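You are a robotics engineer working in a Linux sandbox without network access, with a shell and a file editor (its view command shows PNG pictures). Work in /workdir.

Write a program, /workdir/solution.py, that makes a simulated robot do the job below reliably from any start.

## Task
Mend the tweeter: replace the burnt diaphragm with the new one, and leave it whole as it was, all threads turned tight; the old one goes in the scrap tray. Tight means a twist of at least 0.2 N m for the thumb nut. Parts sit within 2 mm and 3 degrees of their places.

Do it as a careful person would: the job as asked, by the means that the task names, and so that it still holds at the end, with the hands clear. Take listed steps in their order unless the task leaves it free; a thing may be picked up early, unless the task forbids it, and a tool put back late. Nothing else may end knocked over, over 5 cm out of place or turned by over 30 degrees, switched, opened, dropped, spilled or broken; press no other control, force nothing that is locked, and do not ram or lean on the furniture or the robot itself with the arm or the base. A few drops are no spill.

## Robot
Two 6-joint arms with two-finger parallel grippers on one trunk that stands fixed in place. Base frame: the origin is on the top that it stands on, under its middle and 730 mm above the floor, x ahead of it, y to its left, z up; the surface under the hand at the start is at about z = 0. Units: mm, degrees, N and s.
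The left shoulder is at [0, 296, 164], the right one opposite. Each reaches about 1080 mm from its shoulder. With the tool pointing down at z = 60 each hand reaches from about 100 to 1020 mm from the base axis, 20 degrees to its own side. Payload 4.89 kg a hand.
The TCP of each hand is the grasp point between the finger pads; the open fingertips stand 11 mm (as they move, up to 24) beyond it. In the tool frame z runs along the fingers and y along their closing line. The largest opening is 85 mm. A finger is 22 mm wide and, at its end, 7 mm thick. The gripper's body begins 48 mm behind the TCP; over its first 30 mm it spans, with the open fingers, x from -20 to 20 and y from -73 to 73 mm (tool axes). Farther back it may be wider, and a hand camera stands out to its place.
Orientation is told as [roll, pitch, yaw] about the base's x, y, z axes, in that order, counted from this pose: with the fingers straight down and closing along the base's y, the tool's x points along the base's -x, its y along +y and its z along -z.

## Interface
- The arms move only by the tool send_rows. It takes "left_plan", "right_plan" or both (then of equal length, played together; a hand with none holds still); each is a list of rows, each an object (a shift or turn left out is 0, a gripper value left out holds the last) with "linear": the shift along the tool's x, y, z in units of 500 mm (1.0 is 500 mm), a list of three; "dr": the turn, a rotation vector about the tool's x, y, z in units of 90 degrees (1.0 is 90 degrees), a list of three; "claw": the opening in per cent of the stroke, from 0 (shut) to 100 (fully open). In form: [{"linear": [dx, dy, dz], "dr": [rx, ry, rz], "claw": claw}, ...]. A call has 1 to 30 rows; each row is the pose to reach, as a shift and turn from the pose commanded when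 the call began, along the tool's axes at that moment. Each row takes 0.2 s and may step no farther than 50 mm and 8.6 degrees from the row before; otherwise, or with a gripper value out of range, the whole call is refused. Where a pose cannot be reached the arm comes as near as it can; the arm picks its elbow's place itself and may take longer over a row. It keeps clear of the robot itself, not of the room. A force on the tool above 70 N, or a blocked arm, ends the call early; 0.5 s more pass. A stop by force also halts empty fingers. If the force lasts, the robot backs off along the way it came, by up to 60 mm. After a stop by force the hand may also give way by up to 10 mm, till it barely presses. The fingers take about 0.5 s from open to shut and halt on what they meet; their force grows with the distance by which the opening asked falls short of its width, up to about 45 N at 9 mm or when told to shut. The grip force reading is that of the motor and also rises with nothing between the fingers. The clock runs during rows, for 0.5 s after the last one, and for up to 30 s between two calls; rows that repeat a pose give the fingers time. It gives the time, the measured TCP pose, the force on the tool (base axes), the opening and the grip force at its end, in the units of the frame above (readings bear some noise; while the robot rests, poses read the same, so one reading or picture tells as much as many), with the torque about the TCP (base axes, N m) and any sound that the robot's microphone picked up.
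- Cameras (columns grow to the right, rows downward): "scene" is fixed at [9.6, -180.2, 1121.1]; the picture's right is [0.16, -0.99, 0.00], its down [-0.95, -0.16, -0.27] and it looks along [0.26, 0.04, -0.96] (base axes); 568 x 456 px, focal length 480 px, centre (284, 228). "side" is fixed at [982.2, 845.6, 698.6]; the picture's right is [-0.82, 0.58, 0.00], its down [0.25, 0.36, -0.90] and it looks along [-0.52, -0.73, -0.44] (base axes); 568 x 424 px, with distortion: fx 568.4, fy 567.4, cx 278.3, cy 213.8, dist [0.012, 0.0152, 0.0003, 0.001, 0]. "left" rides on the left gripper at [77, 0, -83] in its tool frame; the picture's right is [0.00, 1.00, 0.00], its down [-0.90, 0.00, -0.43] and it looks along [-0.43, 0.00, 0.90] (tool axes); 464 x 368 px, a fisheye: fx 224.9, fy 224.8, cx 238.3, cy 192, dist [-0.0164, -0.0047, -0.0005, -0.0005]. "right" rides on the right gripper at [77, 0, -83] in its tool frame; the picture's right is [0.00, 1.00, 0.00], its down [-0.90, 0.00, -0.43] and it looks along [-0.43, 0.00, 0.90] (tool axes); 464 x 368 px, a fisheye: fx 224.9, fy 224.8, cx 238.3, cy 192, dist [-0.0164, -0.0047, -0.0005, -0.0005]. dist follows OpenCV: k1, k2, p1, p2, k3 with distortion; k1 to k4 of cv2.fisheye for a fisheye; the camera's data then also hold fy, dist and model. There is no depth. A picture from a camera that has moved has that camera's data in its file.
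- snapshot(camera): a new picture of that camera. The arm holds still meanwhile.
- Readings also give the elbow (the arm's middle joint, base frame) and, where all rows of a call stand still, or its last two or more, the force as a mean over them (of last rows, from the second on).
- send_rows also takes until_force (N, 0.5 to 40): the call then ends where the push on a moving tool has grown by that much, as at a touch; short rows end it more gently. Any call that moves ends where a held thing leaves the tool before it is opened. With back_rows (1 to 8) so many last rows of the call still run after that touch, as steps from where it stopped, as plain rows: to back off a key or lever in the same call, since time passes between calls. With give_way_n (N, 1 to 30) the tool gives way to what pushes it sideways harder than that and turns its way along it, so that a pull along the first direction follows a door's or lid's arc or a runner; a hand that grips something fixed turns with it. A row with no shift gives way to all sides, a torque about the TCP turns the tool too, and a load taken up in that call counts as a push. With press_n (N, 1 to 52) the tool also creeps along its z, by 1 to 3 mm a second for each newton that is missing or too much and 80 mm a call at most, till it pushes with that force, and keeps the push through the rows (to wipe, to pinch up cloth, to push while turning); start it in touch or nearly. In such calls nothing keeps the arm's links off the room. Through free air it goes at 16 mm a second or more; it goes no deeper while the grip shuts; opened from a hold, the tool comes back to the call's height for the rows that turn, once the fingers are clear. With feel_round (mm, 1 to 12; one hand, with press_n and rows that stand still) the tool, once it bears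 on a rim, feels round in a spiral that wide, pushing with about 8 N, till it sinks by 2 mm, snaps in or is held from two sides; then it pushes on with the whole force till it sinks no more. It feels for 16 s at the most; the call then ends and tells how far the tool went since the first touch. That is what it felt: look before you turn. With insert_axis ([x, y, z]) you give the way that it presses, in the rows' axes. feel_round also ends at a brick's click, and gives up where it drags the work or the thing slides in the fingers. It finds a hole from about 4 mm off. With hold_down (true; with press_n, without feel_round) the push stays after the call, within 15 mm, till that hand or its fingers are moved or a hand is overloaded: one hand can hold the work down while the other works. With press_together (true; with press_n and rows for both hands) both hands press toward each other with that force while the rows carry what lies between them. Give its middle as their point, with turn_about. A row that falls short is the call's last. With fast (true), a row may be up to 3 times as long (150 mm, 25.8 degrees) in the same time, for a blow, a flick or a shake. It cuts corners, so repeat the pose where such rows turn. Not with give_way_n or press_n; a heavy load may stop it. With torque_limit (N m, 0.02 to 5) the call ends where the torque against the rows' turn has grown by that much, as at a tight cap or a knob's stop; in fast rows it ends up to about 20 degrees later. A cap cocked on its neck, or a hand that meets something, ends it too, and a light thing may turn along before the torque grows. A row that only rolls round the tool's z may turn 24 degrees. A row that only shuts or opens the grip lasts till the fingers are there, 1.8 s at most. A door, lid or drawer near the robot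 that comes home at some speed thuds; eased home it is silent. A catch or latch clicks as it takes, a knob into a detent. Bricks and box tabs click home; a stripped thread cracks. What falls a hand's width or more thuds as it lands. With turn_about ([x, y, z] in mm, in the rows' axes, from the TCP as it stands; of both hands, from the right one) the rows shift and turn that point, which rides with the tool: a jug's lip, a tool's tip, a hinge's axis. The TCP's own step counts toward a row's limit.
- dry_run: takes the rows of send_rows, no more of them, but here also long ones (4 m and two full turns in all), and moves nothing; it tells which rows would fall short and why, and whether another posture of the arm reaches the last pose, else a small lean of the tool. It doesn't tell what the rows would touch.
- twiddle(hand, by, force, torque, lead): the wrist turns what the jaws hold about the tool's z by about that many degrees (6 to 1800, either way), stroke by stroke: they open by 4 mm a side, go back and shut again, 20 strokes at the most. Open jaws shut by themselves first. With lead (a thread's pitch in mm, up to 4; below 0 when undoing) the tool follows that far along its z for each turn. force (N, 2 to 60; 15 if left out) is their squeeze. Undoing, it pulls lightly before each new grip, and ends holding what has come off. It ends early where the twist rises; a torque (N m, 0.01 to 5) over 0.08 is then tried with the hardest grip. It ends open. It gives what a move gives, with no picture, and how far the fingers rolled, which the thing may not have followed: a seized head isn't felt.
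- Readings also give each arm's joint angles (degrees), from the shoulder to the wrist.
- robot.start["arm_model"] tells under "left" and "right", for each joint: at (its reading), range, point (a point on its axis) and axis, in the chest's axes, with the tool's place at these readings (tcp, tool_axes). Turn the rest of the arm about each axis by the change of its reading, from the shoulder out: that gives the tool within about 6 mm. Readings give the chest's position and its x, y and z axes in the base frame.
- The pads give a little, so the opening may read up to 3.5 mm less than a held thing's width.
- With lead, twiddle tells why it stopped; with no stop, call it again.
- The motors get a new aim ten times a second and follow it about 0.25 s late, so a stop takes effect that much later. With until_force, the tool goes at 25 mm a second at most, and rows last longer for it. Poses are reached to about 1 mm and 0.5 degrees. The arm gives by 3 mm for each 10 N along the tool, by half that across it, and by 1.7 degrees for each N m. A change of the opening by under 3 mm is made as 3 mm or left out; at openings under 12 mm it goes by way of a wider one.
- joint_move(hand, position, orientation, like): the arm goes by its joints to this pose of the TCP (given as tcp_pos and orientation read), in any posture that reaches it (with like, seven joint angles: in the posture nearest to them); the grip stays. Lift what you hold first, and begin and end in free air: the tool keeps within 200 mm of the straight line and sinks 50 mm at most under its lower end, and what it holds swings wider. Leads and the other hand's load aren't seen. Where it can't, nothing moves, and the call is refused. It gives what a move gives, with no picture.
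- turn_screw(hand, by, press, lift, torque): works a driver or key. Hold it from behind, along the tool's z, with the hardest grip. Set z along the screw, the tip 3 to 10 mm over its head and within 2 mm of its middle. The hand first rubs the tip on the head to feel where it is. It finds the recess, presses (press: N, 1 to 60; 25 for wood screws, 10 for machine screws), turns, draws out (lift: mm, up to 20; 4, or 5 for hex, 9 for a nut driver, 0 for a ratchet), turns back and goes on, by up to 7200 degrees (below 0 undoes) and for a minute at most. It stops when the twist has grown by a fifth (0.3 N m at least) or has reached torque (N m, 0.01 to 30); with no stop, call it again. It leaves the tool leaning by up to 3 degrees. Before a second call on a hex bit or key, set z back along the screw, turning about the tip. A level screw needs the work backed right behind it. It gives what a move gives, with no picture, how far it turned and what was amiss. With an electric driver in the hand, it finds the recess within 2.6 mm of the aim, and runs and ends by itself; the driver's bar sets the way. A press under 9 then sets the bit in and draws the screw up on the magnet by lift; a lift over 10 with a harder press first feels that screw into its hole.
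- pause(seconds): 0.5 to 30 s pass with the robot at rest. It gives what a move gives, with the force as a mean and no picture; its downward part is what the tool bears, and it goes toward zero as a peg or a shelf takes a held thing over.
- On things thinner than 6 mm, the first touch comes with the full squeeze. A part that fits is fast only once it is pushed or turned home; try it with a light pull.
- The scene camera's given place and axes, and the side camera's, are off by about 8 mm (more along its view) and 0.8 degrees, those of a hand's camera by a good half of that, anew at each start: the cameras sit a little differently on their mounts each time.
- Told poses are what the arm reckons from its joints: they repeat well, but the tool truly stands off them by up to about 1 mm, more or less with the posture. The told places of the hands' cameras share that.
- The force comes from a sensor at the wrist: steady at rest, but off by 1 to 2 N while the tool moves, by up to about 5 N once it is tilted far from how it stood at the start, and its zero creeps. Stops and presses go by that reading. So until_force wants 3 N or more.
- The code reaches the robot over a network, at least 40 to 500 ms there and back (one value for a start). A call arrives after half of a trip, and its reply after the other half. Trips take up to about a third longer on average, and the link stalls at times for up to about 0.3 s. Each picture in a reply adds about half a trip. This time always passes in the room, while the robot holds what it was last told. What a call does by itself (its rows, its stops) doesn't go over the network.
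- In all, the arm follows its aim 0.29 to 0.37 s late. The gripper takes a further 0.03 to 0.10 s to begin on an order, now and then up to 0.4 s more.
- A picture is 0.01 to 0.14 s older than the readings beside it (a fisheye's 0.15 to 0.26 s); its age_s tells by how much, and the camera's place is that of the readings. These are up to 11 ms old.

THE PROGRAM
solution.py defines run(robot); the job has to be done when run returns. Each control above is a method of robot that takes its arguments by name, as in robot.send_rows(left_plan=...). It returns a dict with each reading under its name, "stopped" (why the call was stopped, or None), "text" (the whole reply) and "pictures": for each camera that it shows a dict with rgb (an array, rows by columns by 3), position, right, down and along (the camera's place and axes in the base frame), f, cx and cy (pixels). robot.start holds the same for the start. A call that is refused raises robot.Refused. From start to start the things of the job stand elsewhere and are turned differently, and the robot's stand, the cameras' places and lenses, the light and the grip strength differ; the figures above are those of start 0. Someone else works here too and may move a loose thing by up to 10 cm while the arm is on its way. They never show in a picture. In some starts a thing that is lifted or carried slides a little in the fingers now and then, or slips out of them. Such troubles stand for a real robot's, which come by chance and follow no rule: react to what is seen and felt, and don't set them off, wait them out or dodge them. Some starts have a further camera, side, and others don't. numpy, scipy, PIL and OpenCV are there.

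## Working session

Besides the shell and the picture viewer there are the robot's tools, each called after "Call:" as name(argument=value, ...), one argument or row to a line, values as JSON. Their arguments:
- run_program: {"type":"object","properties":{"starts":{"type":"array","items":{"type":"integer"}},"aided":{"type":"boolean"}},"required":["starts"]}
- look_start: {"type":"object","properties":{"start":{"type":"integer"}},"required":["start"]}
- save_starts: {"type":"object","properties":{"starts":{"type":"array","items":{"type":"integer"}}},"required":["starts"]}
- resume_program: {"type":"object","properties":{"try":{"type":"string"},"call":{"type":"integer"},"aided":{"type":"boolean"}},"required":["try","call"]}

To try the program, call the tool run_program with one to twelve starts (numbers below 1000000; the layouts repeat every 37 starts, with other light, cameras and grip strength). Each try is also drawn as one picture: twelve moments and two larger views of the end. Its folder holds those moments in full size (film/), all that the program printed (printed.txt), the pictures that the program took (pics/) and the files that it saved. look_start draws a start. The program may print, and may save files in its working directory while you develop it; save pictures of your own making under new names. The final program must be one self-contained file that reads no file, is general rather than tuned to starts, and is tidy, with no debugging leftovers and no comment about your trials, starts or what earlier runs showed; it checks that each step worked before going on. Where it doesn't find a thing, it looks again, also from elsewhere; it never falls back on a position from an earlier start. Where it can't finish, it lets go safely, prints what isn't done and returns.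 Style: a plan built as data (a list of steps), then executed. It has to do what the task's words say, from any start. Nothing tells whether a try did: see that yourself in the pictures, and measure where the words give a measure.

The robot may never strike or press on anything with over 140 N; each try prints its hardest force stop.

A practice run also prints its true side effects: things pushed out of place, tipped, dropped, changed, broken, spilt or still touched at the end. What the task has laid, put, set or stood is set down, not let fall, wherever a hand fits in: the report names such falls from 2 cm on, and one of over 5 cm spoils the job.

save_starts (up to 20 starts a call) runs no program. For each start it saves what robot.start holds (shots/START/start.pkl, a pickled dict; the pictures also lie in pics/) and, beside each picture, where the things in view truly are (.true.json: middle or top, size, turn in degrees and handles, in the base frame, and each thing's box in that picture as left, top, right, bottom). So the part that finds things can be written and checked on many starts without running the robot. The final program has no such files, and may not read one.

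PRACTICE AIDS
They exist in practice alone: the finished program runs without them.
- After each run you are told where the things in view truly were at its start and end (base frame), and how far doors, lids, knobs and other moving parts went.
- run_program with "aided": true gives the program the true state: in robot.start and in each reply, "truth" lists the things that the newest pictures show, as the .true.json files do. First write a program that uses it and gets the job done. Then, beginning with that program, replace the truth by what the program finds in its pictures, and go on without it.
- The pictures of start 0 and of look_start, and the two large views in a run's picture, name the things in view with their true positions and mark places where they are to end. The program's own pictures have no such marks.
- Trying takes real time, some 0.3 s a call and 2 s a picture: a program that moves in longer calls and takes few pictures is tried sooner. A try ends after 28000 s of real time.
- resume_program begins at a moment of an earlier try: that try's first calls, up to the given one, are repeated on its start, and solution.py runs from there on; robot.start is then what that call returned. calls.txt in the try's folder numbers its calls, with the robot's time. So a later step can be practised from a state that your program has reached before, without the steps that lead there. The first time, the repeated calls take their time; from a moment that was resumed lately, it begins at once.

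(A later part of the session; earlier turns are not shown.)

View /workdir/v/scenes.png

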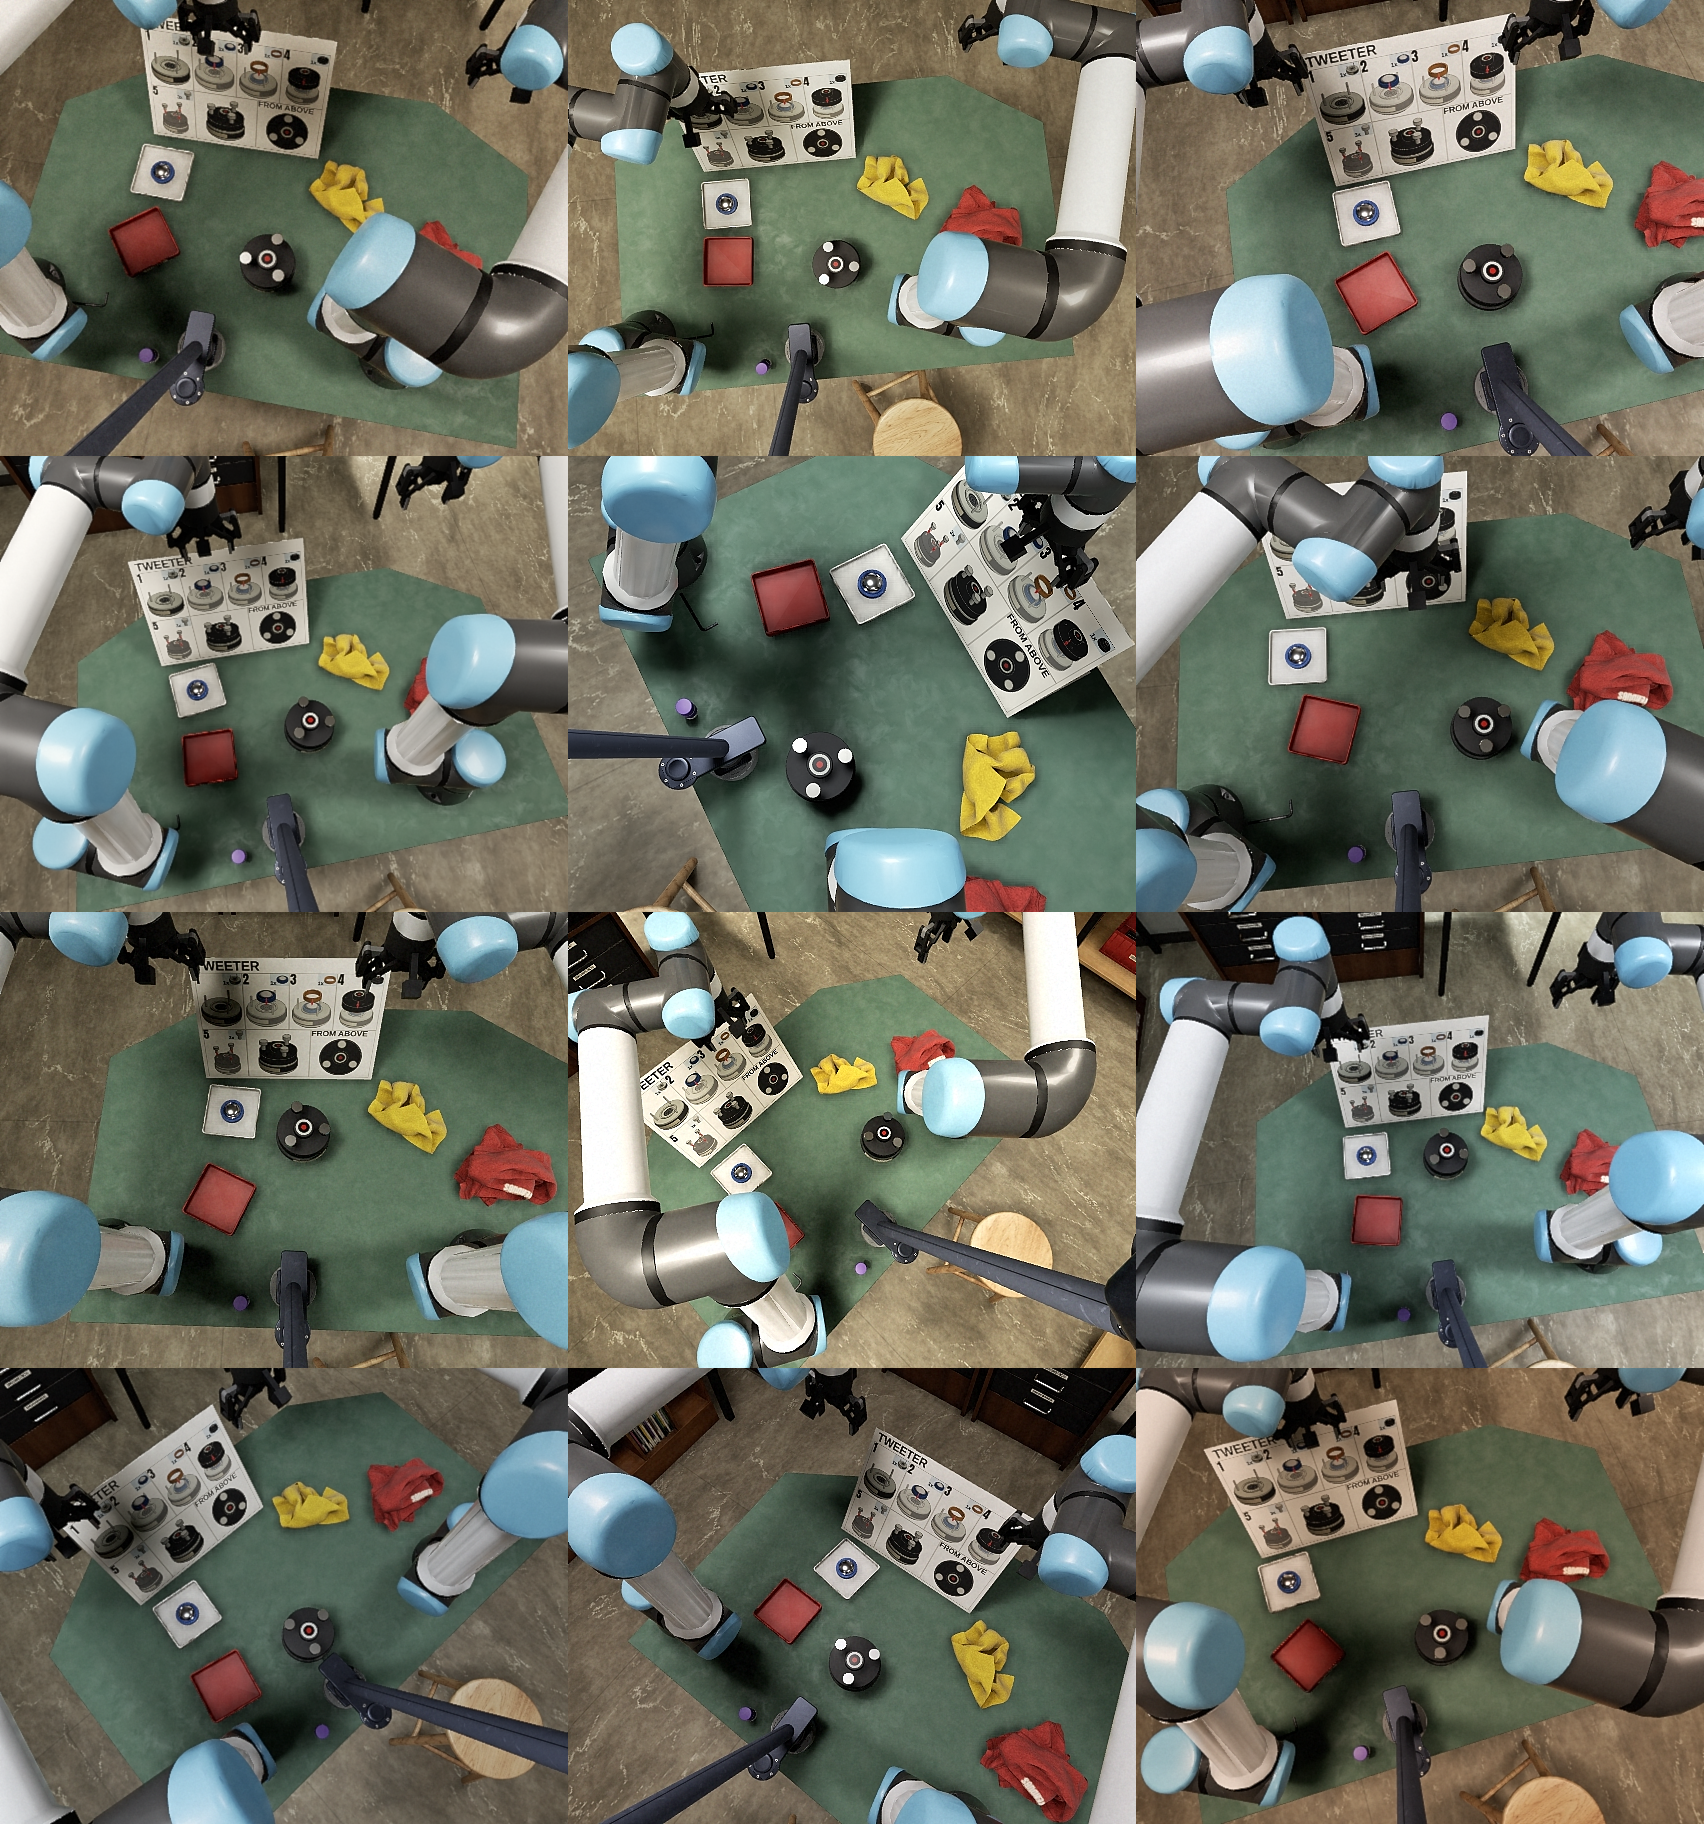

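View /workdir/v/z.png

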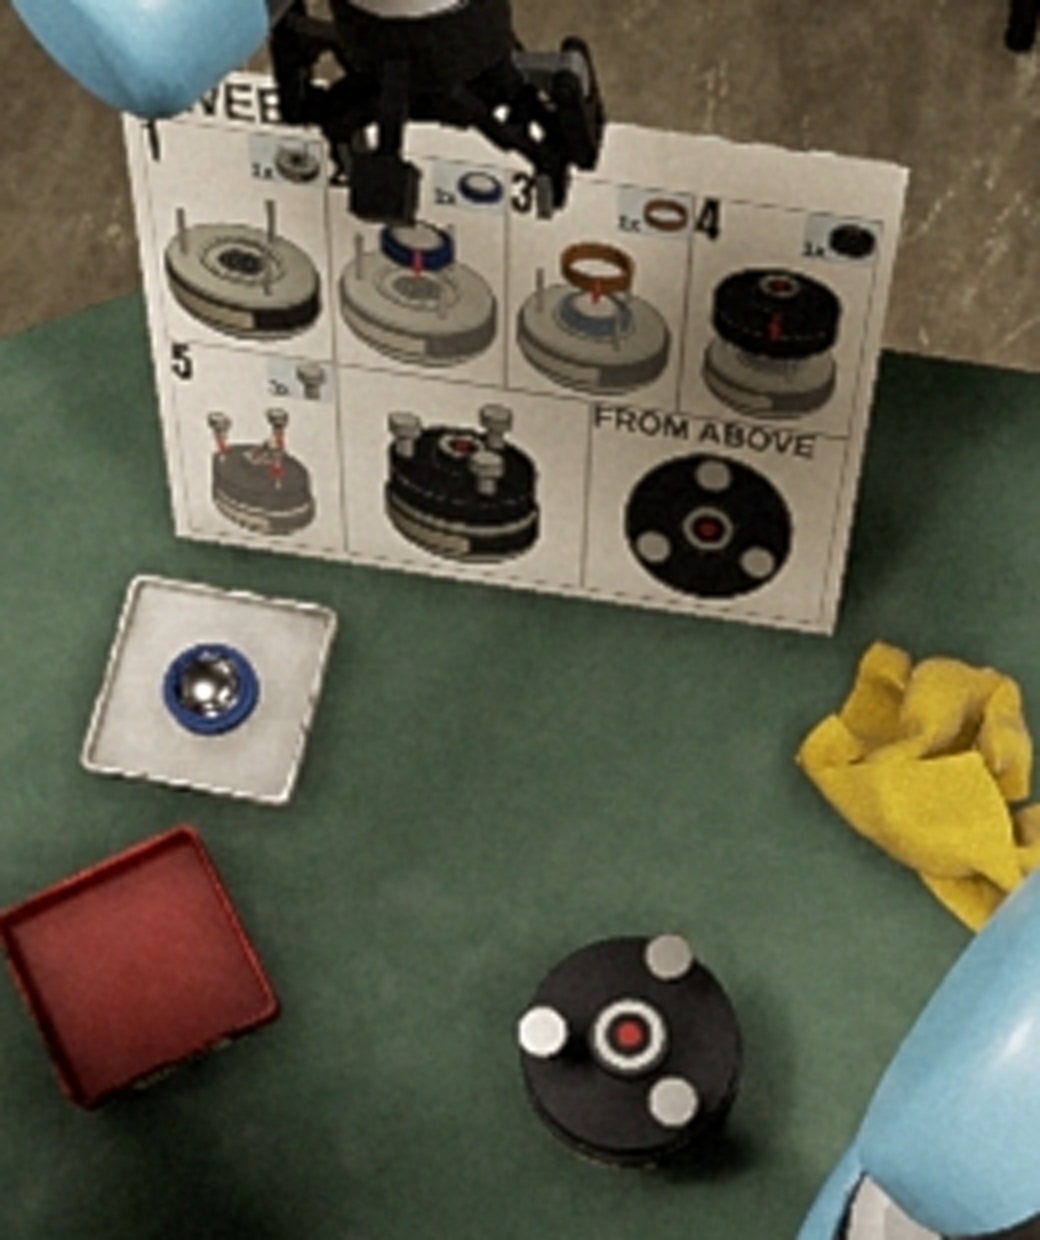

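```bash
cd /workdir; mkdir -p dev; cat > dev/base.py <<'E'
import numpy as np, cv2, pickle, json, time
from scipy.spatial.transform import Rotation as Rot
R0=np.diag([-1.,1.,-1.])
def rot(rpy): return Rot.from_euler('xyz',rpy,degrees=True).as_matrix()@R0
def down(yaw): return rot([0,0,yaw])
class Bot:
    def __init__(s,robot):
        s.r=robot; s.last=robot.start; s.n=0; s.truth={}
        s.take(robot.start)
    def take(s,rep,show=False):
        if 'left_tcp_pos' in rep: s.last=rep
        for t in rep.get('truth',[]) or []:
            pass
        if show: print(rep['text'])
        elif rep.get('stopped'): print('STOPPED',rep['stopped'])
        return rep
    def p(s,h): return np.array(s.last[h+'_tcp_pos'],float)
    def R(s,h): return rot(s.last[h+'_orientation'])
    def f(s,h): return np.array(s.last[h+'_ft_force'],float)
    def st(s,h,tag=''):
        l=s.last
        print(tag,'t',l['time'],h,l[h+'_tcp_pos'],l[h+'_orientation'],'F',l[h+'_ft_force'],'T',l[h+'_wrist_torque'],'w',l[h+'_grip_width'],'gf',l[h+'_finger_force'],'J',l[h+'_joint angles'],l.get('stopped'),l.get('sound',''))
    def rows(s,h,p,R,step=40,ang=8,claw=None):
        p0,Ra=s.p(h),s.R(h)
        d=Ra.T@(np.array(p,float)-p0); rv=Rot.from_matrix(Ra.T@R).as_rotvec(degrees=True)
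        n=int(max(1,np.ceil(np.linalg.norm(d)/step),np.ceil(np.linalg.norm(rv)/ang)))
        out=[]
        for i in range(1,n+1):
            r={'linear':list(map(float,d*i/n/500)),'dr':list(map(float,rv*i/n/90))}
            if claw is not None: r['claw']=float(claw/85*100)
            out.append(r)
        return out
    def move(s,h,p,R=None,step=40,claw=None,show=False,**kw):
        if R is None: R=s.R(h)
        for _ in range(10):
            rows=s.rows(h,p,R,step,claw=claw)
            rep=s.take(s.r.send_rows(**{h+'_plan':rows[:30]},**kw),show)
            if len(rows)<=30 or rep.get('stopped'): break
        return rep
    def grip(s,h,w,n=1,show=False):
        return s.take(s.r.send_rows(**{h+'_plan':[{'claw':float(w/85*100)}]*n}),show)
    def snap(s,cam,name=None):
        rep=s.r.snapshot(camera=cam)
        pic=rep['pictures'][cam]
        if name:
            pickle.dump({'pic':pic,'truth':rep.get('truth'),'state':{k:v for k,v in s.last.items() if k not in('pictures','truth')}},open(f'{name}.pkl','wb'))
        s.rep=rep
        return pic
CAM=np.array([77.,0,-83]); ALONG=np.array([-0.4297,0,0.9030])
def look_pose(target,dist,R):
    return np.array(target,float)-R@(CAM+dist*ALONG)
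def things(rep,name):
    t=rep['truth']
    return [x for x in t if x['name']==name]
E
cat > dev/e1.py <<'E'
def run(robot):
    b=Bot(robot)
    print(type(robot.start['truth']), robot.start['truth'])
    c=np.array(things(robot.start,'tweeter magnet')[0]['centre'])
    d=np.array(things(robot.start,'diaphragm')[0]['centre'])
    h='left'
    # leaflet
    R=rot([0,-25,0])
    for y in (130,30,-70):
        b.move(h,look_pose([590,y,140],230,R),R,show=(y==130)); b.st(h)
        b.snap(h,f'leaf{y}')
    print(b.rep.keys(), b.rep['text'])
    b.move(h,[400,0,250],down(0)); b.st(h)
    R=down(0)
    b.move(h,[d[0],d[1],100],R); b.st(h); b.snap(h,'d0')
    b.move(h,[d[0],d[1],60],R); b.st(h); b.snap(h,'d1')
    b.move(h,[d[0],d[1],200],R); b.st(h)
    b.move(h,[c[0],c[1],200],R); b.st(h); b.snap(h,'c0')
    b.move(h,[c[0]+40,c[1],150],R); b.st(h); b.snap(h,'c1')
    R=down(-90)
    b.move(h,[c[0],c[1],150],R); b.st(h); b.snap(h,'c2')
    b.move(h,[c[0],c[1]+130,150],R); b.st(h); b.snap(h,'c3')
    b.move(h,[c[0],c[1]+110,50],R); b.st(h); b.snap(h,'c4')
E
cat dev/base.py dev/e1.py > solution.py
```

```text
(no output)
```

Call:
run_program(
  starts=[0],
  aided=true,
)

```text
start 0: the program ran to its end; ended at 22 s after 22 calls; force stops 0; side effects: none; picture: runs/003_start0/film.png
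truly, at the start (base frame, mm): tweeter magnet middle [210.0, -111.0, 45.0], turned -108.0 degrees; diaphragm middle [395.0, 188.0, 15.0], turned -91.0 degrees; back cover middle [210.0, -111.0, 73.0], turned -108.0 degrees; thumb nut middle [253.0, -126.0, 96.0], turned -108.0 degrees; thumb nut middle [200.0, -66.0, 96.0], turned -108.0 degrees; thumb nut middle [175.0, -142.0, 96.0], turned -108.0 degrees; scrap top [216.0, 189.0, 4.0], turned -53.0 degrees; tweeter leaflet middle [594.0, 27.0, 133.0], turned -89.0 degrees; white spares tray middle [395.0, 188.0, 8.0], turned -91.0 degrees; duster middle [411.0, -269.0, 17.0], its own corners [[500.0, -216.0, 1.0], [453.0, -267.0, 1.0], [425.0, -354.0, 2.0], [423.0, -280.0, 47.0]], 30% lying open; red band t-shirt middle [268.0, -488.0, 27.0], its own corners (two of the hem, then the upper outer ends) [[188.0, -450.0, 2.0], [296.0, -590.0, 2.0], [317.0, -529.0, 25.0], [260.0, -394.0, 1.0]], the middle of its top edge [347.0, -509.0, 2.0], 21% lying open
truly, at the end (base frame, mm): tweeter magnet middle [210.0, -111.0, 45.0], turned -108.0 degrees; diaphragm middle [395.0, 188.0, 15.0], turned -91.0 degrees; back cover middle [210.0, -111.0, 73.0], turned -108.0 degrees; thumb nut middle [253.0, -126.0, 96.0], turned -108.0 degrees; thumb nut middle [200.0, -66.0, 96.0], turned -108.0 degrees; thumb nut middle [175.0, -142.0, 96.0], turned -108.0 degrees; scrap top [216.0, 189.0, 4.0], turned -53.0 degrees; scrap tray middle [216.0, 189.0, 12.0], turned -53.0 degrees; white spares tray middle [395.0, 188.0, 8.0], turned -91.0 degrees; string wax stick middle [-35.0, 110.0, 28.0], turned 163.0 degrees; hex key middle [65.0, 290.0, 3.0], turned -86.0 degrees; duster middle [411.0, -269.0, 17.0], its own corners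 [[500.0, -216.0, 1.0], [453.0, -267.0, 1.0], [425.0, -354.0, 2.0], [423.0, -280.0, 47.0]], 30% lying open; tweeter leaflet middle [594.0, 27.0, 133.0], turned -89.0 degrees; red band t-shirt middle [268.0, -488.0, 27.0], its own corners (two of the hem, then the upper outer ends) [[188.0, -450.0, 2.0], [296.0, -590.0, 2.0], [317.0, -529.0, 25.0], [260.0, -394.0, 1.0]], the middle of its top edge [347.0, -509.0, 2.0], 21% lying open
0.0, 116.1, 138.1, 99.2, 20.1]
left_elbow: [48.9, 417.0, 588.8]
right_tcp_pos: [565.5, -491.6, 324.3]
right_orientation: [0.1, 0.0, 0.0]
right_ft_force: [-0.1, 0.0, 0.2]
right_wrist_torque: [-0.01, -0.03, 0.0]
right_grip_width: 85.1
right_finger_force: 0.1
right_joint angles: [-23.3, 0.2, 0.0, 93.1, 93.3, 89.9, -23.3]
right_elbow: [63.8, -413.9, 588.9]
left joints allow a turn about the tool's z of: [190.0, -150.0]
chest position: [0.1, -0.1, 164.0]
chest axes: [[1.0, 0.0001, 0.0], [-0.0001, 1.0, 0.0], [0.0, 0.0, 1.0]]
 t 1.6 left [517.5, 130.4, 244.1] [0.1, -24.9, -0.2] F [-0.1, -0.4, -0.3] T [0.06, -0.1, 0.07] w 85.1 gf 0.1 J [22.2, -1.2, 0.0, 116.1, 138.1, 99.2, 20.1] None 
 t 3.0 left [517.5, 29.4, 243.5] [0.1, -25.2, 0.2] F [-0.2, 0.7, -0.2] T [-0.08, -0.06, 0.0] w 85.1 gf 0.0 J [33.1, 8.0, 0.0, 105.9, 135.3, 103.5, 30.7] None 
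 t 4.6 left [517.4, -69.7, 244.0] [0.0, -25.1, 0.2] F [-0.6, 0.6, 0.0] T [-0.09, -0.12, -0.01] w 85.1 gf 0.1 J [41.3, 17.7, 0.0, 93.1, 130.1, 106.3, 38.7] None 
dict_keys(['stopped', 'text', 'taken', 'truth', 'pictures']) taken
 t 6.3 left [400.6, 0.4, 250.4] [-0.2, -0.2, -0.3] F [0.4, -0.2, 0.5] T [0.04, 0.06, 0.01] w 85.1 gf 0.0 J [36.6, 5.7, 0.0, 98.3, 104.3, 89.9, 36.2] None 
 t 8.7 left [394.2, 188.2, 100.2] [0.0, 0.2, 0.2] F [0.4, -0.4, -0.1] T [0.06, 0.06, 0.04] w 85.1 gf 0.1 J [15.5, -2.8, 0.0, 131.6, 128.6, 89.9, 15.6] None 
 t 10.0 left [394.0, 188.1, 60.2] [0.1, 0.4, -0.3] F [-0.1, -0.2, 0.6] T [-0.01, -0.02, 0.04] w 85.1 gf 0.0 J [15.6, 2.4, 0.0, 134.5, 136.4, 90.0, 15.3] None 
 t 11.8 left [394.8, 188.4, 199.7] [0.0, -0.2, 0.0] F [0.2, 0.0, 0.0] T [0.0, 0.01, 0.03] w 85.1 gf 0.2 J [15.5, -11.2, 0.0, 122.1, 111.1, 90.0, 15.5] None 
 t 14.3 left [210.4, -111.7, 200.8] [0.2, -0.2, 0.0] F [0.3, 0.0, 0.2] T [-0.03, 0.04, 0.03] w 85.1 gf 0.0 J [60.3, 9.5, 0.0, 101.4, 111.0, 90.3, 60.3] None 
 t 15.6 left [250.2, -110.5, 149.6] [-0.1, 0.4, 0.0] F [-0.8, -0.3, 0.3] T [0.01, -0.13, 0.05] w 85.1 gf 0.0 J [56.3, 13.9, 0.0, 104.2, 117.9, 89.6, 56.3] None 
 t 18.9 left [210.3, -111.8, 150.0] [0.1, -0.3, -89.9] F [0.6, 0.1, -0.2] T [0.0, 0.06, 0.01] w 85.1 gf 0.2 J [60.2, 12.3, 0.0, 106.3, 118.9, 89.9, -29.7] None 
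 t 20.6 left [209.3, 19.3, 150.0] [0.0, -0.3, -89.8] F [0.2, -0.2, 0.0] T [0.04, -0.01, 0.03] w 85.1 gf 0.1 J [51.2, -4.7, 0.0, 124.6, 120.2, 89.8, -38.6] None 
 t 22.1 left [210.3, -0.8, 50.2] [-0.1, 0.3, -90.3] F [0.2, -0.4, 0.4] T [0.04, 0.01, 0.03] w 85.1 gf 0.1 J [52.9, 8.8, 0.0, 129.2, 137.7, 90.0, -37.4] None
```

```bash
cd /workdir; ls runs/003_start0 runs/003_start0/pics; head -c 3500 runs/003_start0/printed.txt | tail -c 1500; cat runs/003_start0/calls.txt | head; cat > dev/mont.py <<'E'
import sys,pickle,cv2,numpy as np
# usage: mont.py out scale cols files...
out,sc,cols=sys.argv[1],float(sys.argv[2]),int(sys.argv[3])
ims=[]
for f in sys.argv[4:]:
    im=pickle.load(open(f,'rb'))['pic']['rgb'][:,:,::-1] if f.endswith('pkl') else cv2.imread(f)
    im=cv2.resize(np.ascontiguousarray(im),None,fx=sc,fy=sc,interpolation=cv2.INTER_CUBIC)
    cv2.putText(im,f.split('/')[-1],(5,15),0,0.5,(0,255,255),1)
    ims.append(im)
H=max(i.shape[0] for i in ims);W=max(i.shape[1] for i in ims)
ims=[cv2.copyMakeBorder(i,0,H-i.shape[0],0,W-i.shape[1],0) for i in ims]
while len(ims)%cols: ims.append(np.zeros_like(ims[0]))
cv2.imwrite(out,np.vstack([np.hstack(ims[i:i+cols]) for i in range(0,len(ims),cols)]))
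E
R=runs/003_start0; python3 dev/mont.py v/a.png 2 2 $R/leaf130.pkl $R/leaf30.pkl $R/leaf-70.pkl $R/d1.pkl;  python3 dev/mont.py v/b.png 2 2 $R/c0.pkl $R/c1.pkl $R/c3.pkl $R/c4.pkl
```

```text
runs/003_start0:
c0.pkl
c1.pkl
c2.pkl
c3.pkl
c4.pkl
calls.txt
d0.pkl
d1.pkl
film
film.png
leaf-70.pkl
leaf130.pkl
leaf30.pkl
pics
printed.txt
solution.py

runs/003_start0/pics:
000_left.json
000_left.png
000_right.json
000_right.png
000_scene.json
000_scene.png
000_side.json
000_side.png
002_left.json
002_left.png
004_left.json
004_left.png
006_left.json
006_left.png
010_left.json
010_left.png
012_left.json
012_left.png
016_left.json
016_left.png
018_left.json
018_left.png
021_left.json
021_left.png
023_left.json
023_left.png
025_left.json
025_left.png
0.1, 0.07]
left_grip_width: 85.1
left_finger_force: 0.1
left_joint angles: [22.2, -1.2, 0.0, 116.1, 138.1, 99.2, 20.1]
left_elbow: [48.9, 417.0, 588.8]
right_tcp_pos: [565.5, -491.6, 324.3]
right_orientation: [0.1, 0.0, 0.0]
right_ft_force: [-0.1, 0.0, 0.2]
right_wrist_torque: [-0.01, -0.03, 0.0]
right_grip_width: 85.1
right_finger_force: 0.1
right_joint angles: [-23.3, 0.2, 0.0, 93.1, 93.3, 89.9, -23.3]
right_elbow: [63.8, -413.9, 588.9]
left joints allow a turn about the tool's z of: [190.0, -150.0]
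chest position: [0.1, -0.1, 164.0]
chest axes: [[1.0, 0.0001, 0.0], [-0.0001, 1.0, 0.0], [0.0, 0.0, 1.0]]
 t 1.6 left [517.5, 130.4, 244.1] [0.1, -24.9, -0.2] F [-0.1, -0.4, -0.3] T [0.06, -0.1, 0.07] w 85.1 gf 0.1 J [22.2, -1.2, 0.0, 116.1, 138.1, 99.2, 20.1] None 
 t 3.0 left [517.5, 29.4, 243.5] [0.1, -25.2, 0.2] F [-0.2, 0.7, -0.2] T [-0.08, -0.06, 0.0] w 85.1 gf 0.0 J [33.1, 8.0, 0.0, 105.9, 135.3, 103.5, 30.7] None 
 t 4.6 left [517.4, -69.7, 244.0] [0.0, -25.1, 0.2] F [-0.6, 0.6, 0.0] T [-0.09, -0.12, -0.01] w 85.1 gf 0.1 J [41.3, 17.7, 0.0, 93.1, 130.1, 106.3, 38.7] None 
dict_keys(['stopped', 'text', 'taken', 'truth', 'pictures']) taken
 t 6.3 left [400.6, 0.4, 250.4] [-0.2, -0.2, -0.3] F [0.4, -0.2, 0.5] T [0.04, 0.06, 0.01] w 85.1 gf 0.0 J [36.6, 5.7, 0.0, 98.3, 104.3, 89.9, 36.2] None 
 t 8.7 left [394.2, 188.2, 100.2] [0.0, 0.2, 0.2] F [0.4, -0.4, -0.1] T [0.06, 0.06, 0.04] w 85.1 gf 0.1 J [15.5, -2.8, 0.0, 131.6, 128.6, 89.9, 15.6] None 
 t 10.0 left [394.0, 188.1,1 1.6 s send_rows
2 1.7 s snapshot
3 3.0 s send_rows
4 3.2 s snapshot
5 4.6 s send_rows
6 4.7 s snapshot
7 6.3 s send_rows
8 8.7 s send_rows
9 8.8 s snapshot
10 10.0 s send_rows
```

View /workdir/v/a.png

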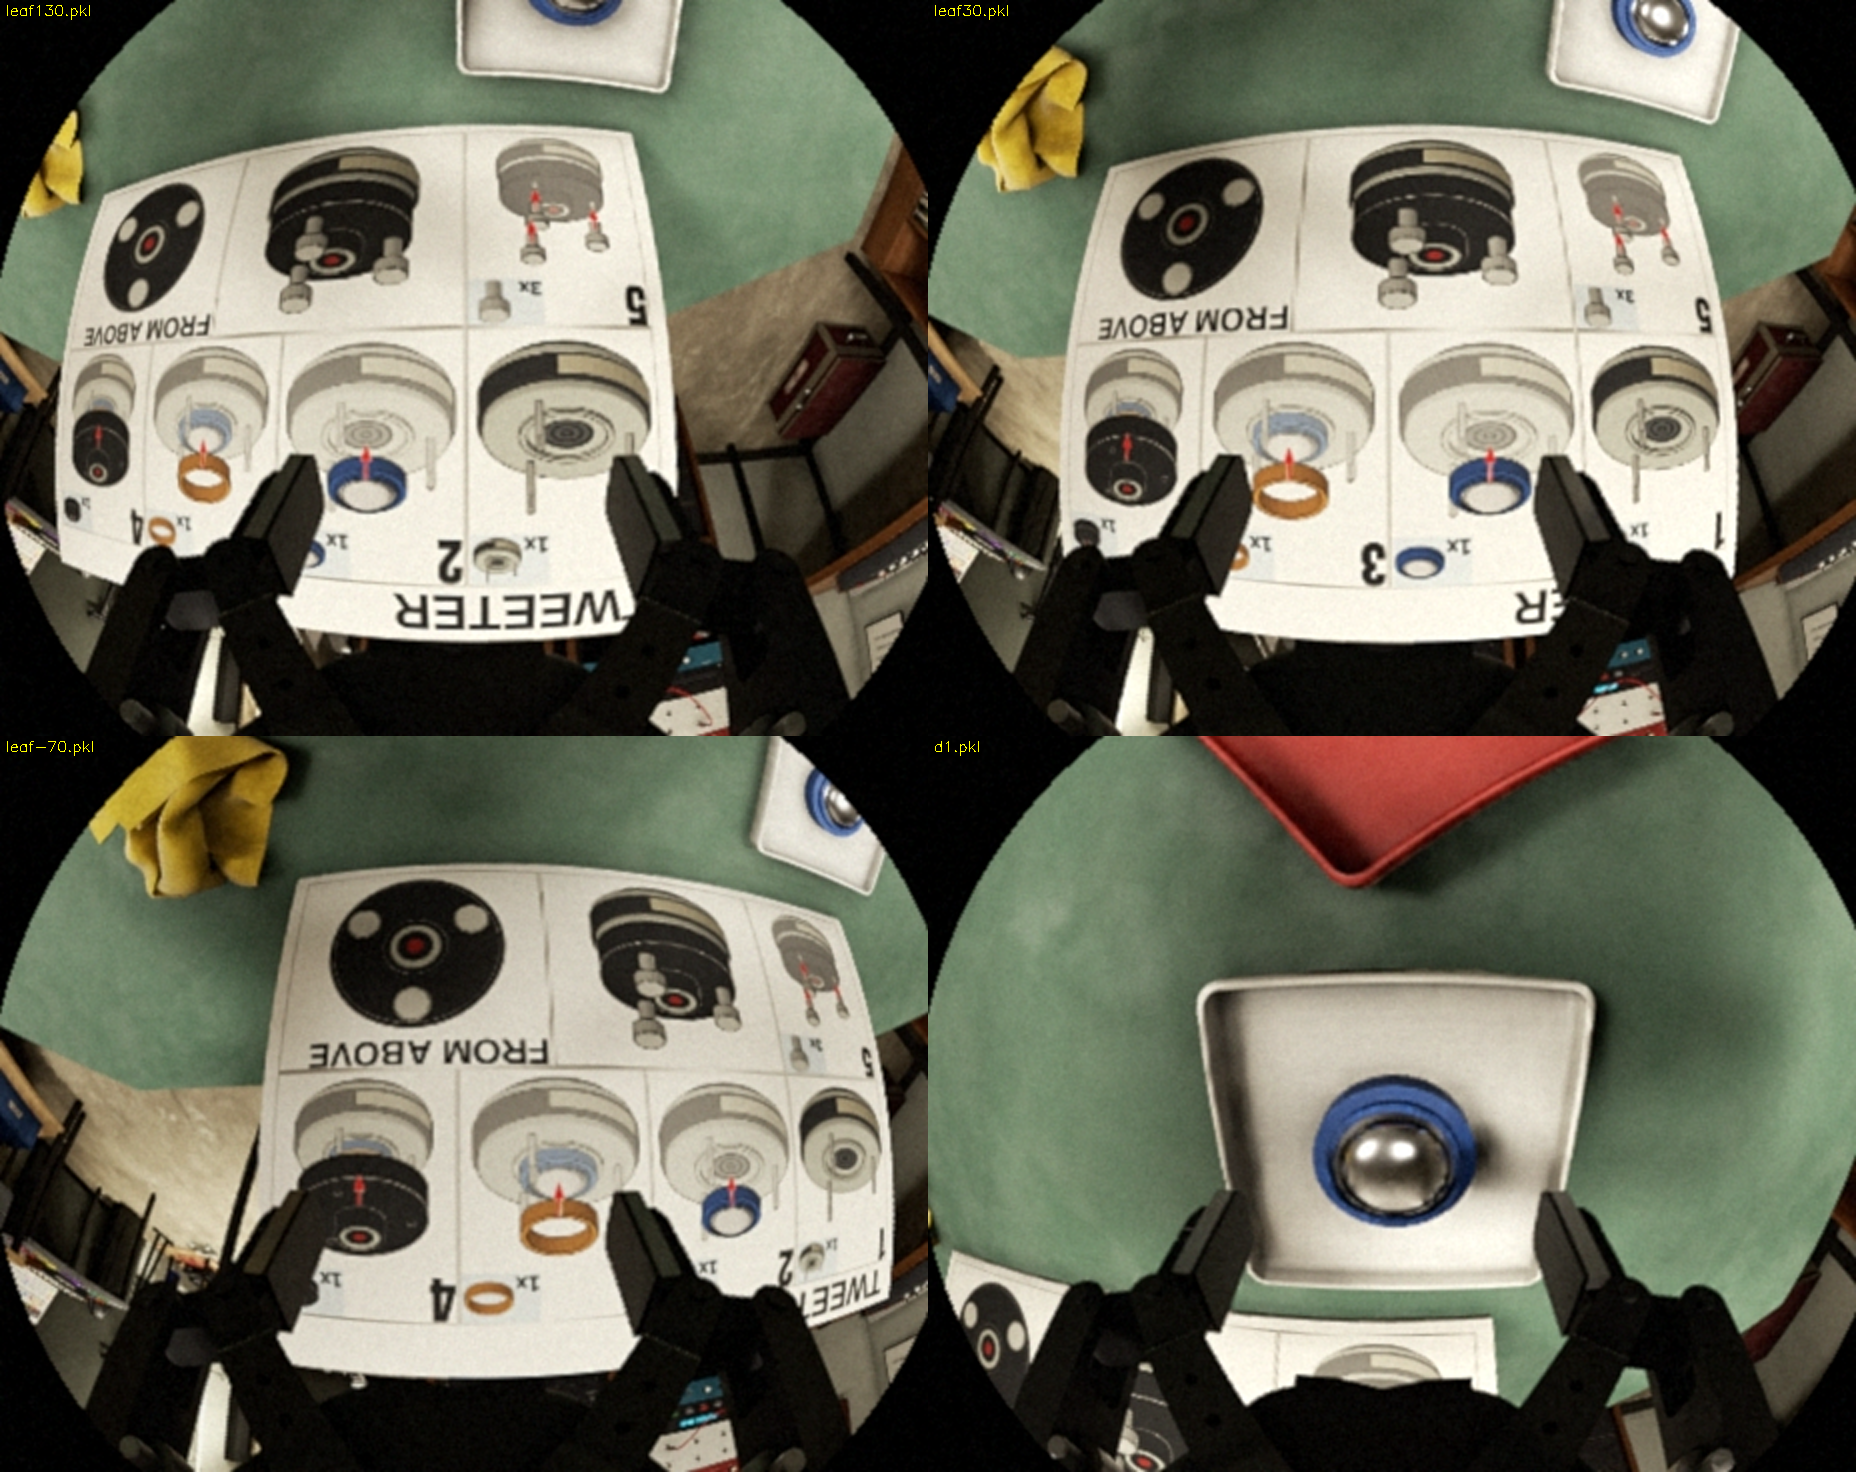

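View /workdir/v/b.png

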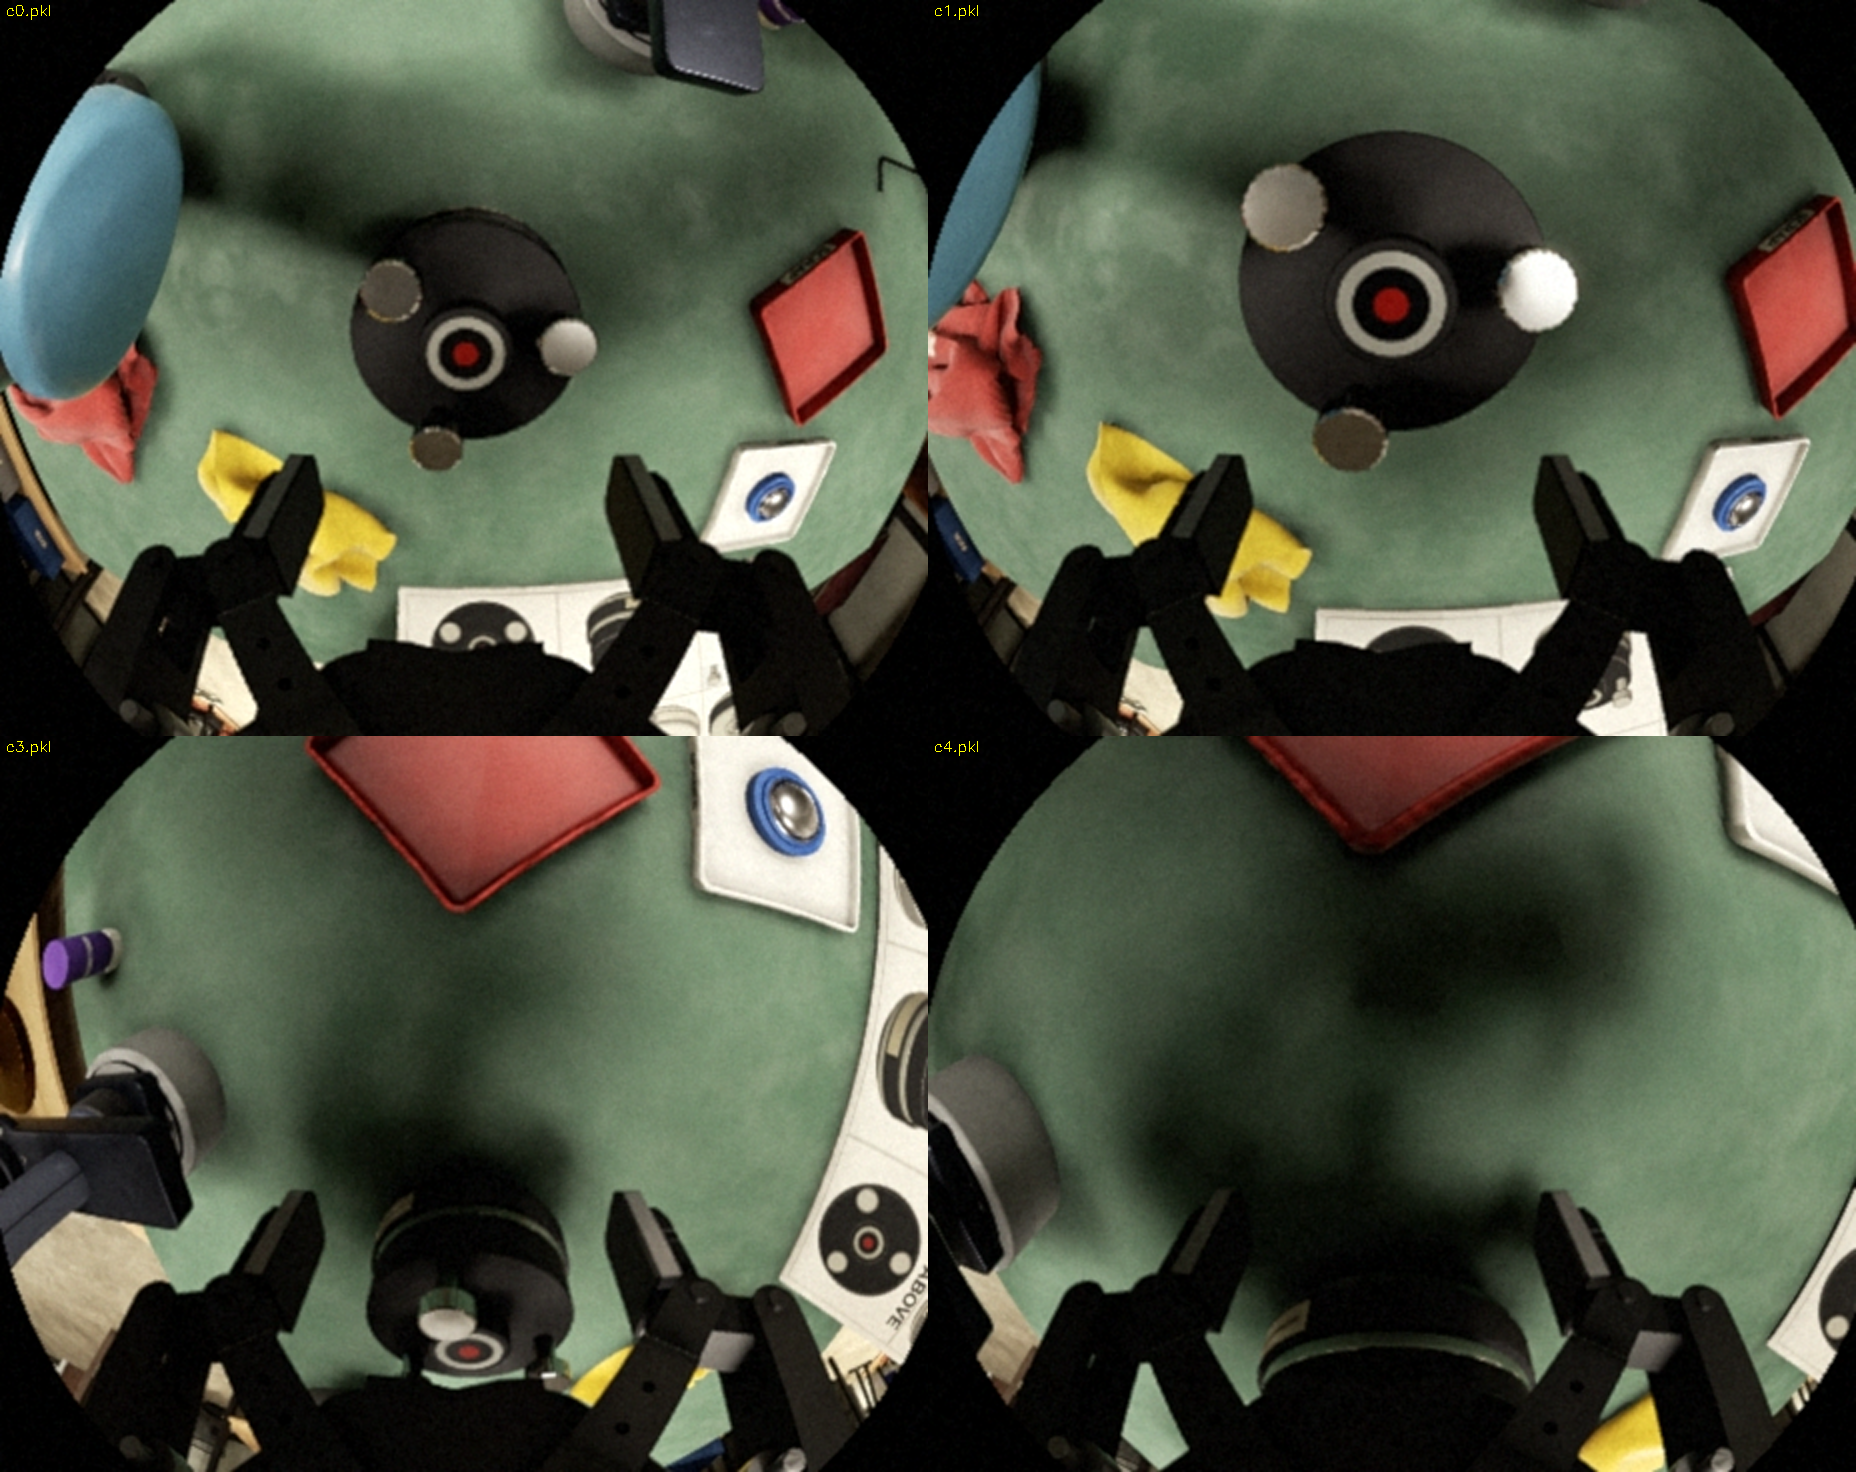

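```bash
cd /workdir; cat > dev/e2.py <<'E'
def run(robot):
    b=Bot(robot)
    c=np.array(things(robot.start,'tweeter magnet')[0]['centre'])
    d=np.array(things(robot.start,'diaphragm')[0]['centre'])
    nuts=[np.array(t['centre']) for t in things(robot.start,'thumb nut')]
    h='left'
    b.move(h,[400,0,330],down(0)); b.st(h)
    b.move(h,[350,50,250],down(-90)); b.st(h)
    R=Rot.from_euler('z',-110,degrees=True).as_matrix()@rot([0,-40,0])
    b.move(h,look_pose([c[0],c[1],90],230,R)+[0,0,60],R); b.st(h); b.snap(h,'s0')
    b.move(h,look_pose([c[0],c[1],90],210,R),R); b.st(h); b.snap(h,'s1')
    b.move(h,b.p(h)+[0,0,100],R)
    n=nuts[0]
    R=down(-90)
    b.move(h,[n[0],n[1],190],R,claw=45); b.st(h); b.snap(h,'n0')
    b.move(h,[n[0],n[1],140],R,claw=45); b.st(h); b.snap(h,'n1')
    b.move(h,[n[0],n[1],122],R,claw=45); b.st(h); b.snap(h,'n2')
    rep=b.take(robot.twiddle(hand=h,by=-360,force=30,lead=-1.0),True); b.st(h); b.snap(h,'n3')
    print(b.rep['truth'])
    for i in range(2):
        rep=b.take(robot.twiddle(hand=h,by=-720,force=30,lead=-1.0),True); b.st(h); b.snap(h,f'n{4+i}')
        print(things(b.rep,'thumb nut'),things(b.rep,'tweeter magnet'))
E
cat dev/base.py dev/e2.py > solution.py
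```

```text
(no output)
```

Call:
run_program(
  starts=[0],
  aided=true,
)

```text
start 0: the program ran to its end; ended at 169 s after 19 calls; force stops 0; side effects: none; picture: runs/004_start0/film.png
truly, at the start (base frame, mm): tweeter magnet middle [210.0, -111.0, 45.0], turned -108.0 degrees; diaphragm middle [395.0, 188.0, 15.0], turned -91.0 degrees; back cover middle [210.0, -111.0, 73.0], turned -108.0 degrees; thumb nut middle [253.0, -126.0, 96.0], turned -108.0 degrees; thumb nut middle [200.0, -66.0, 96.0], turned -108.0 degrees; thumb nut middle [175.0, -142.0, 96.0], turned -108.0 degrees; scrap top [216.0, 189.0, 4.0], turned -53.0 degrees; tweeter leaflet middle [594.0, 27.0, 133.0], turned -89.0 degrees; white spares tray middle [395.0, 188.0, 8.0], turned -91.0 degrees; duster middle [411.0, -269.0, 17.0], its own corners [[500.0, -216.0, 1.0], [453.0, -267.0, 1.0], [425.0, -354.0, 2.0], [423.0, -280.0, 47.0]], 30% lying open; red band t-shirt middle [268.0, -488.0, 27.0], its own corners (two of the hem, then the upper outer ends) [[188.0, -450.0, 2.0], [296.0, -590.0, 2.0], [317.0, -529.0, 25.0], [260.0, -394.0, 1.0]], the middle of its top edge [347.0, -509.0, 2.0], 21% lying open
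truly, at the end (base frame, mm): tweeter magnet middle [210.0, -111.0, 45.0], turned -108.0 degrees; diaphragm middle [395.0, 188.0, 15.0], turned -91.0 degrees; back cover middle [210.0, -111.0, 73.0], turned -108.0 degrees; thumb nut middle [253.0, -125.0, 101.0], turned -104.0 degrees; thumb nut middle [200.0, -66.0, 96.0], turned -108.0 degrees; thumb nut middle [175.0, -142.0, 96.0], turned -108.0 degrees; scrap top [216.0, 189.0, 4.0], turned -53.0 degrees; duster middle [411.0, -269.0, 17.0], its own corners [[500.0, -216.0, 1.0], [453.0, -267.0, 1.0], [425.0, -354.0, 2.0], [423.0, -280.0, 47.0]], 30% lying open; scrap tray middle [216.0, 189.0, 12.0], turned -53.0 degrees; white spares tray middle [395.0, 188.0, 8.0], turned -91.0 degrees; tweeter leaflet middle [594.0, 27.0, 133.0], turned -89.0 degrees; red band t-shirt middle [268.0, -488.0, 27.0], its own corners (two of the hem, then the upper outer ends) [[188.0, -450.0, 2.0], [296.0, -590.0, 2.0], [317.0, -529.0, 25.0], [260.0, -394.0, 1.0]], the middle of its top edge [347.0, -509.0, 2.0], 21% lying open; string wax stick middle [-35.0, 110.0, 28.0], turned 163.0 degrees
nger_force: 0.1
right_joint angles: [-23.3, 0.2, 0.0, 93.1, 93.3, 90.0, -23.3]
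right_elbow: [63.8, -413.9, 588.9]
chest position: [0.1, -0.1, 164.0]
chest axes: [[1.0, 0.0, 0.0], [0.0, 1.0, 0.0], [0.0, 0.0, 1.0]]
fingers rolled: -720.0
strokes: 5
 t 104.3 left [253.4, -125.2, 125.0] [0.8, -0.4, 90.1] F [0.3, -0.1, 0.3] T [-0.02, 0.0, 0.02] w 38.0 gf 0.1 J [56.9, 17.7, 0.0, 103.1, 120.0, 89.6, 147.0] None 
[{'name': 'thumb nut', 'centre': [253.0, -126.0, 99.0], 'size': [26.0, 26.0, 34.0], 'yaw': -107.0, 'tilt': 0, 'foot_top_z': [82.0, 116.0]}, {'name': 'thumb nut', 'centre': [200.0, -66.0, 96.0], 'size': [26.0, 26.0, 34.0], 'yaw': -108.0, 'tilt': 0, 'foot_top_z': [79.0, 113.0]}, {'name': 'thumb nut', 'centre': [175.0, -142.0, 96.0], 'size': [26.0, 26.0, 34.0], 'yaw': -108.0, 'tilt': 0, 'foot_top_z': [79.0, 113.0]}] [{'name': 'tweeter magnet', 'centre': [210.0, -111.0, 45.0], 'size': [127.0, 127.0, 89.0], 'yaw': -108.0, 'tilt': 0, 'foot_top_z': [0.0, 89.0]}]
time: 169.2
left_tcp_pos: [253.5, -125.6, 126.9]
left_orientation: [0.5, -0.2, 89.8]
left_ft_force: [-0.1, -0.2, 0.2]
left_mean force: [-0.03, -0.21, 0.28]
left_wrist_torque: [0.03, -0.03, 0.02]
left_grip_width: 38.3
left_finger_force: 0.1
left_joint angles: [56.9, 17.4, 0.0, 103.2, 120.2, 89.7, 146.7]
left_elbow: [124.1, 308.9, 568.9]
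right_tcp_pos: [565.5, -491.8, 324.4]
right_orientation: [0.0, 0.0, 0.0]
right_ft_force: [-0.2, 0.2, 0.0]
right_mean force: [-0.22, 0.35, -0.13]
right_wrist_torque: [-0.03, -0.02, 0.01]
right_grip_width: 85.1
right_finger_force: 0.0
right_joint angles: [-23.3, 0.2, 0.0, 93.1, 93.3, 90.0, -23.3]
right_elbow: [63.8, -413.9, 588.9]
chest position: [0.1, -0.1, 164.0]
chest axes: [[1.0, 0.0, 0.0], [0.0, 1.0, 0.0], [0.0, 0.0, 1.0]]
fingers rolled: -720.0
strokes: 5
 t 169.2 left [253.5, -125.6, 126.9] [0.5, -0.2, 89.8] F [-0.1, -0.2, 0.2] T [0.03, -0.03, 0.02] w 38.3 gf 0.1 J [56.9, 17.4, 0.0, 103.2, 120.2, 89.7, 146.7] None 
[{'name': 'thumb nut', 'centre': [253.0, -125.0, 101.0], 'size': [26.0, 26.0, 34.0], 'yaw': -104.0, 'tilt': 0, 'foot_top_z': [84.0, 118.0]}, {'name': 'thumb nut', 'centre': [200.0, -66.0, 96.0], 'size': [26.0, 26.0, 34.0], 'yaw': -108.0, 'tilt': 0, 'foot_top_z': [79.0, 113.0]}, {'name': 'thumb nut', 'centre': [175.0, -142.0, 96.0], 'size': [26.0, 26.0, 34.0], 'yaw': -108.0, 'tilt': 0, 'foot_top_z': [79.0, 113.0]}] [{'name': 'tweeter magnet', 'centre': [210.0, -111.0, 45.0], 'size': [127.0, 127.0, 89.0], 'yaw': -108.0, 'tilt': 0, 'foot_top_z': [0.0, 89.0]}]
```

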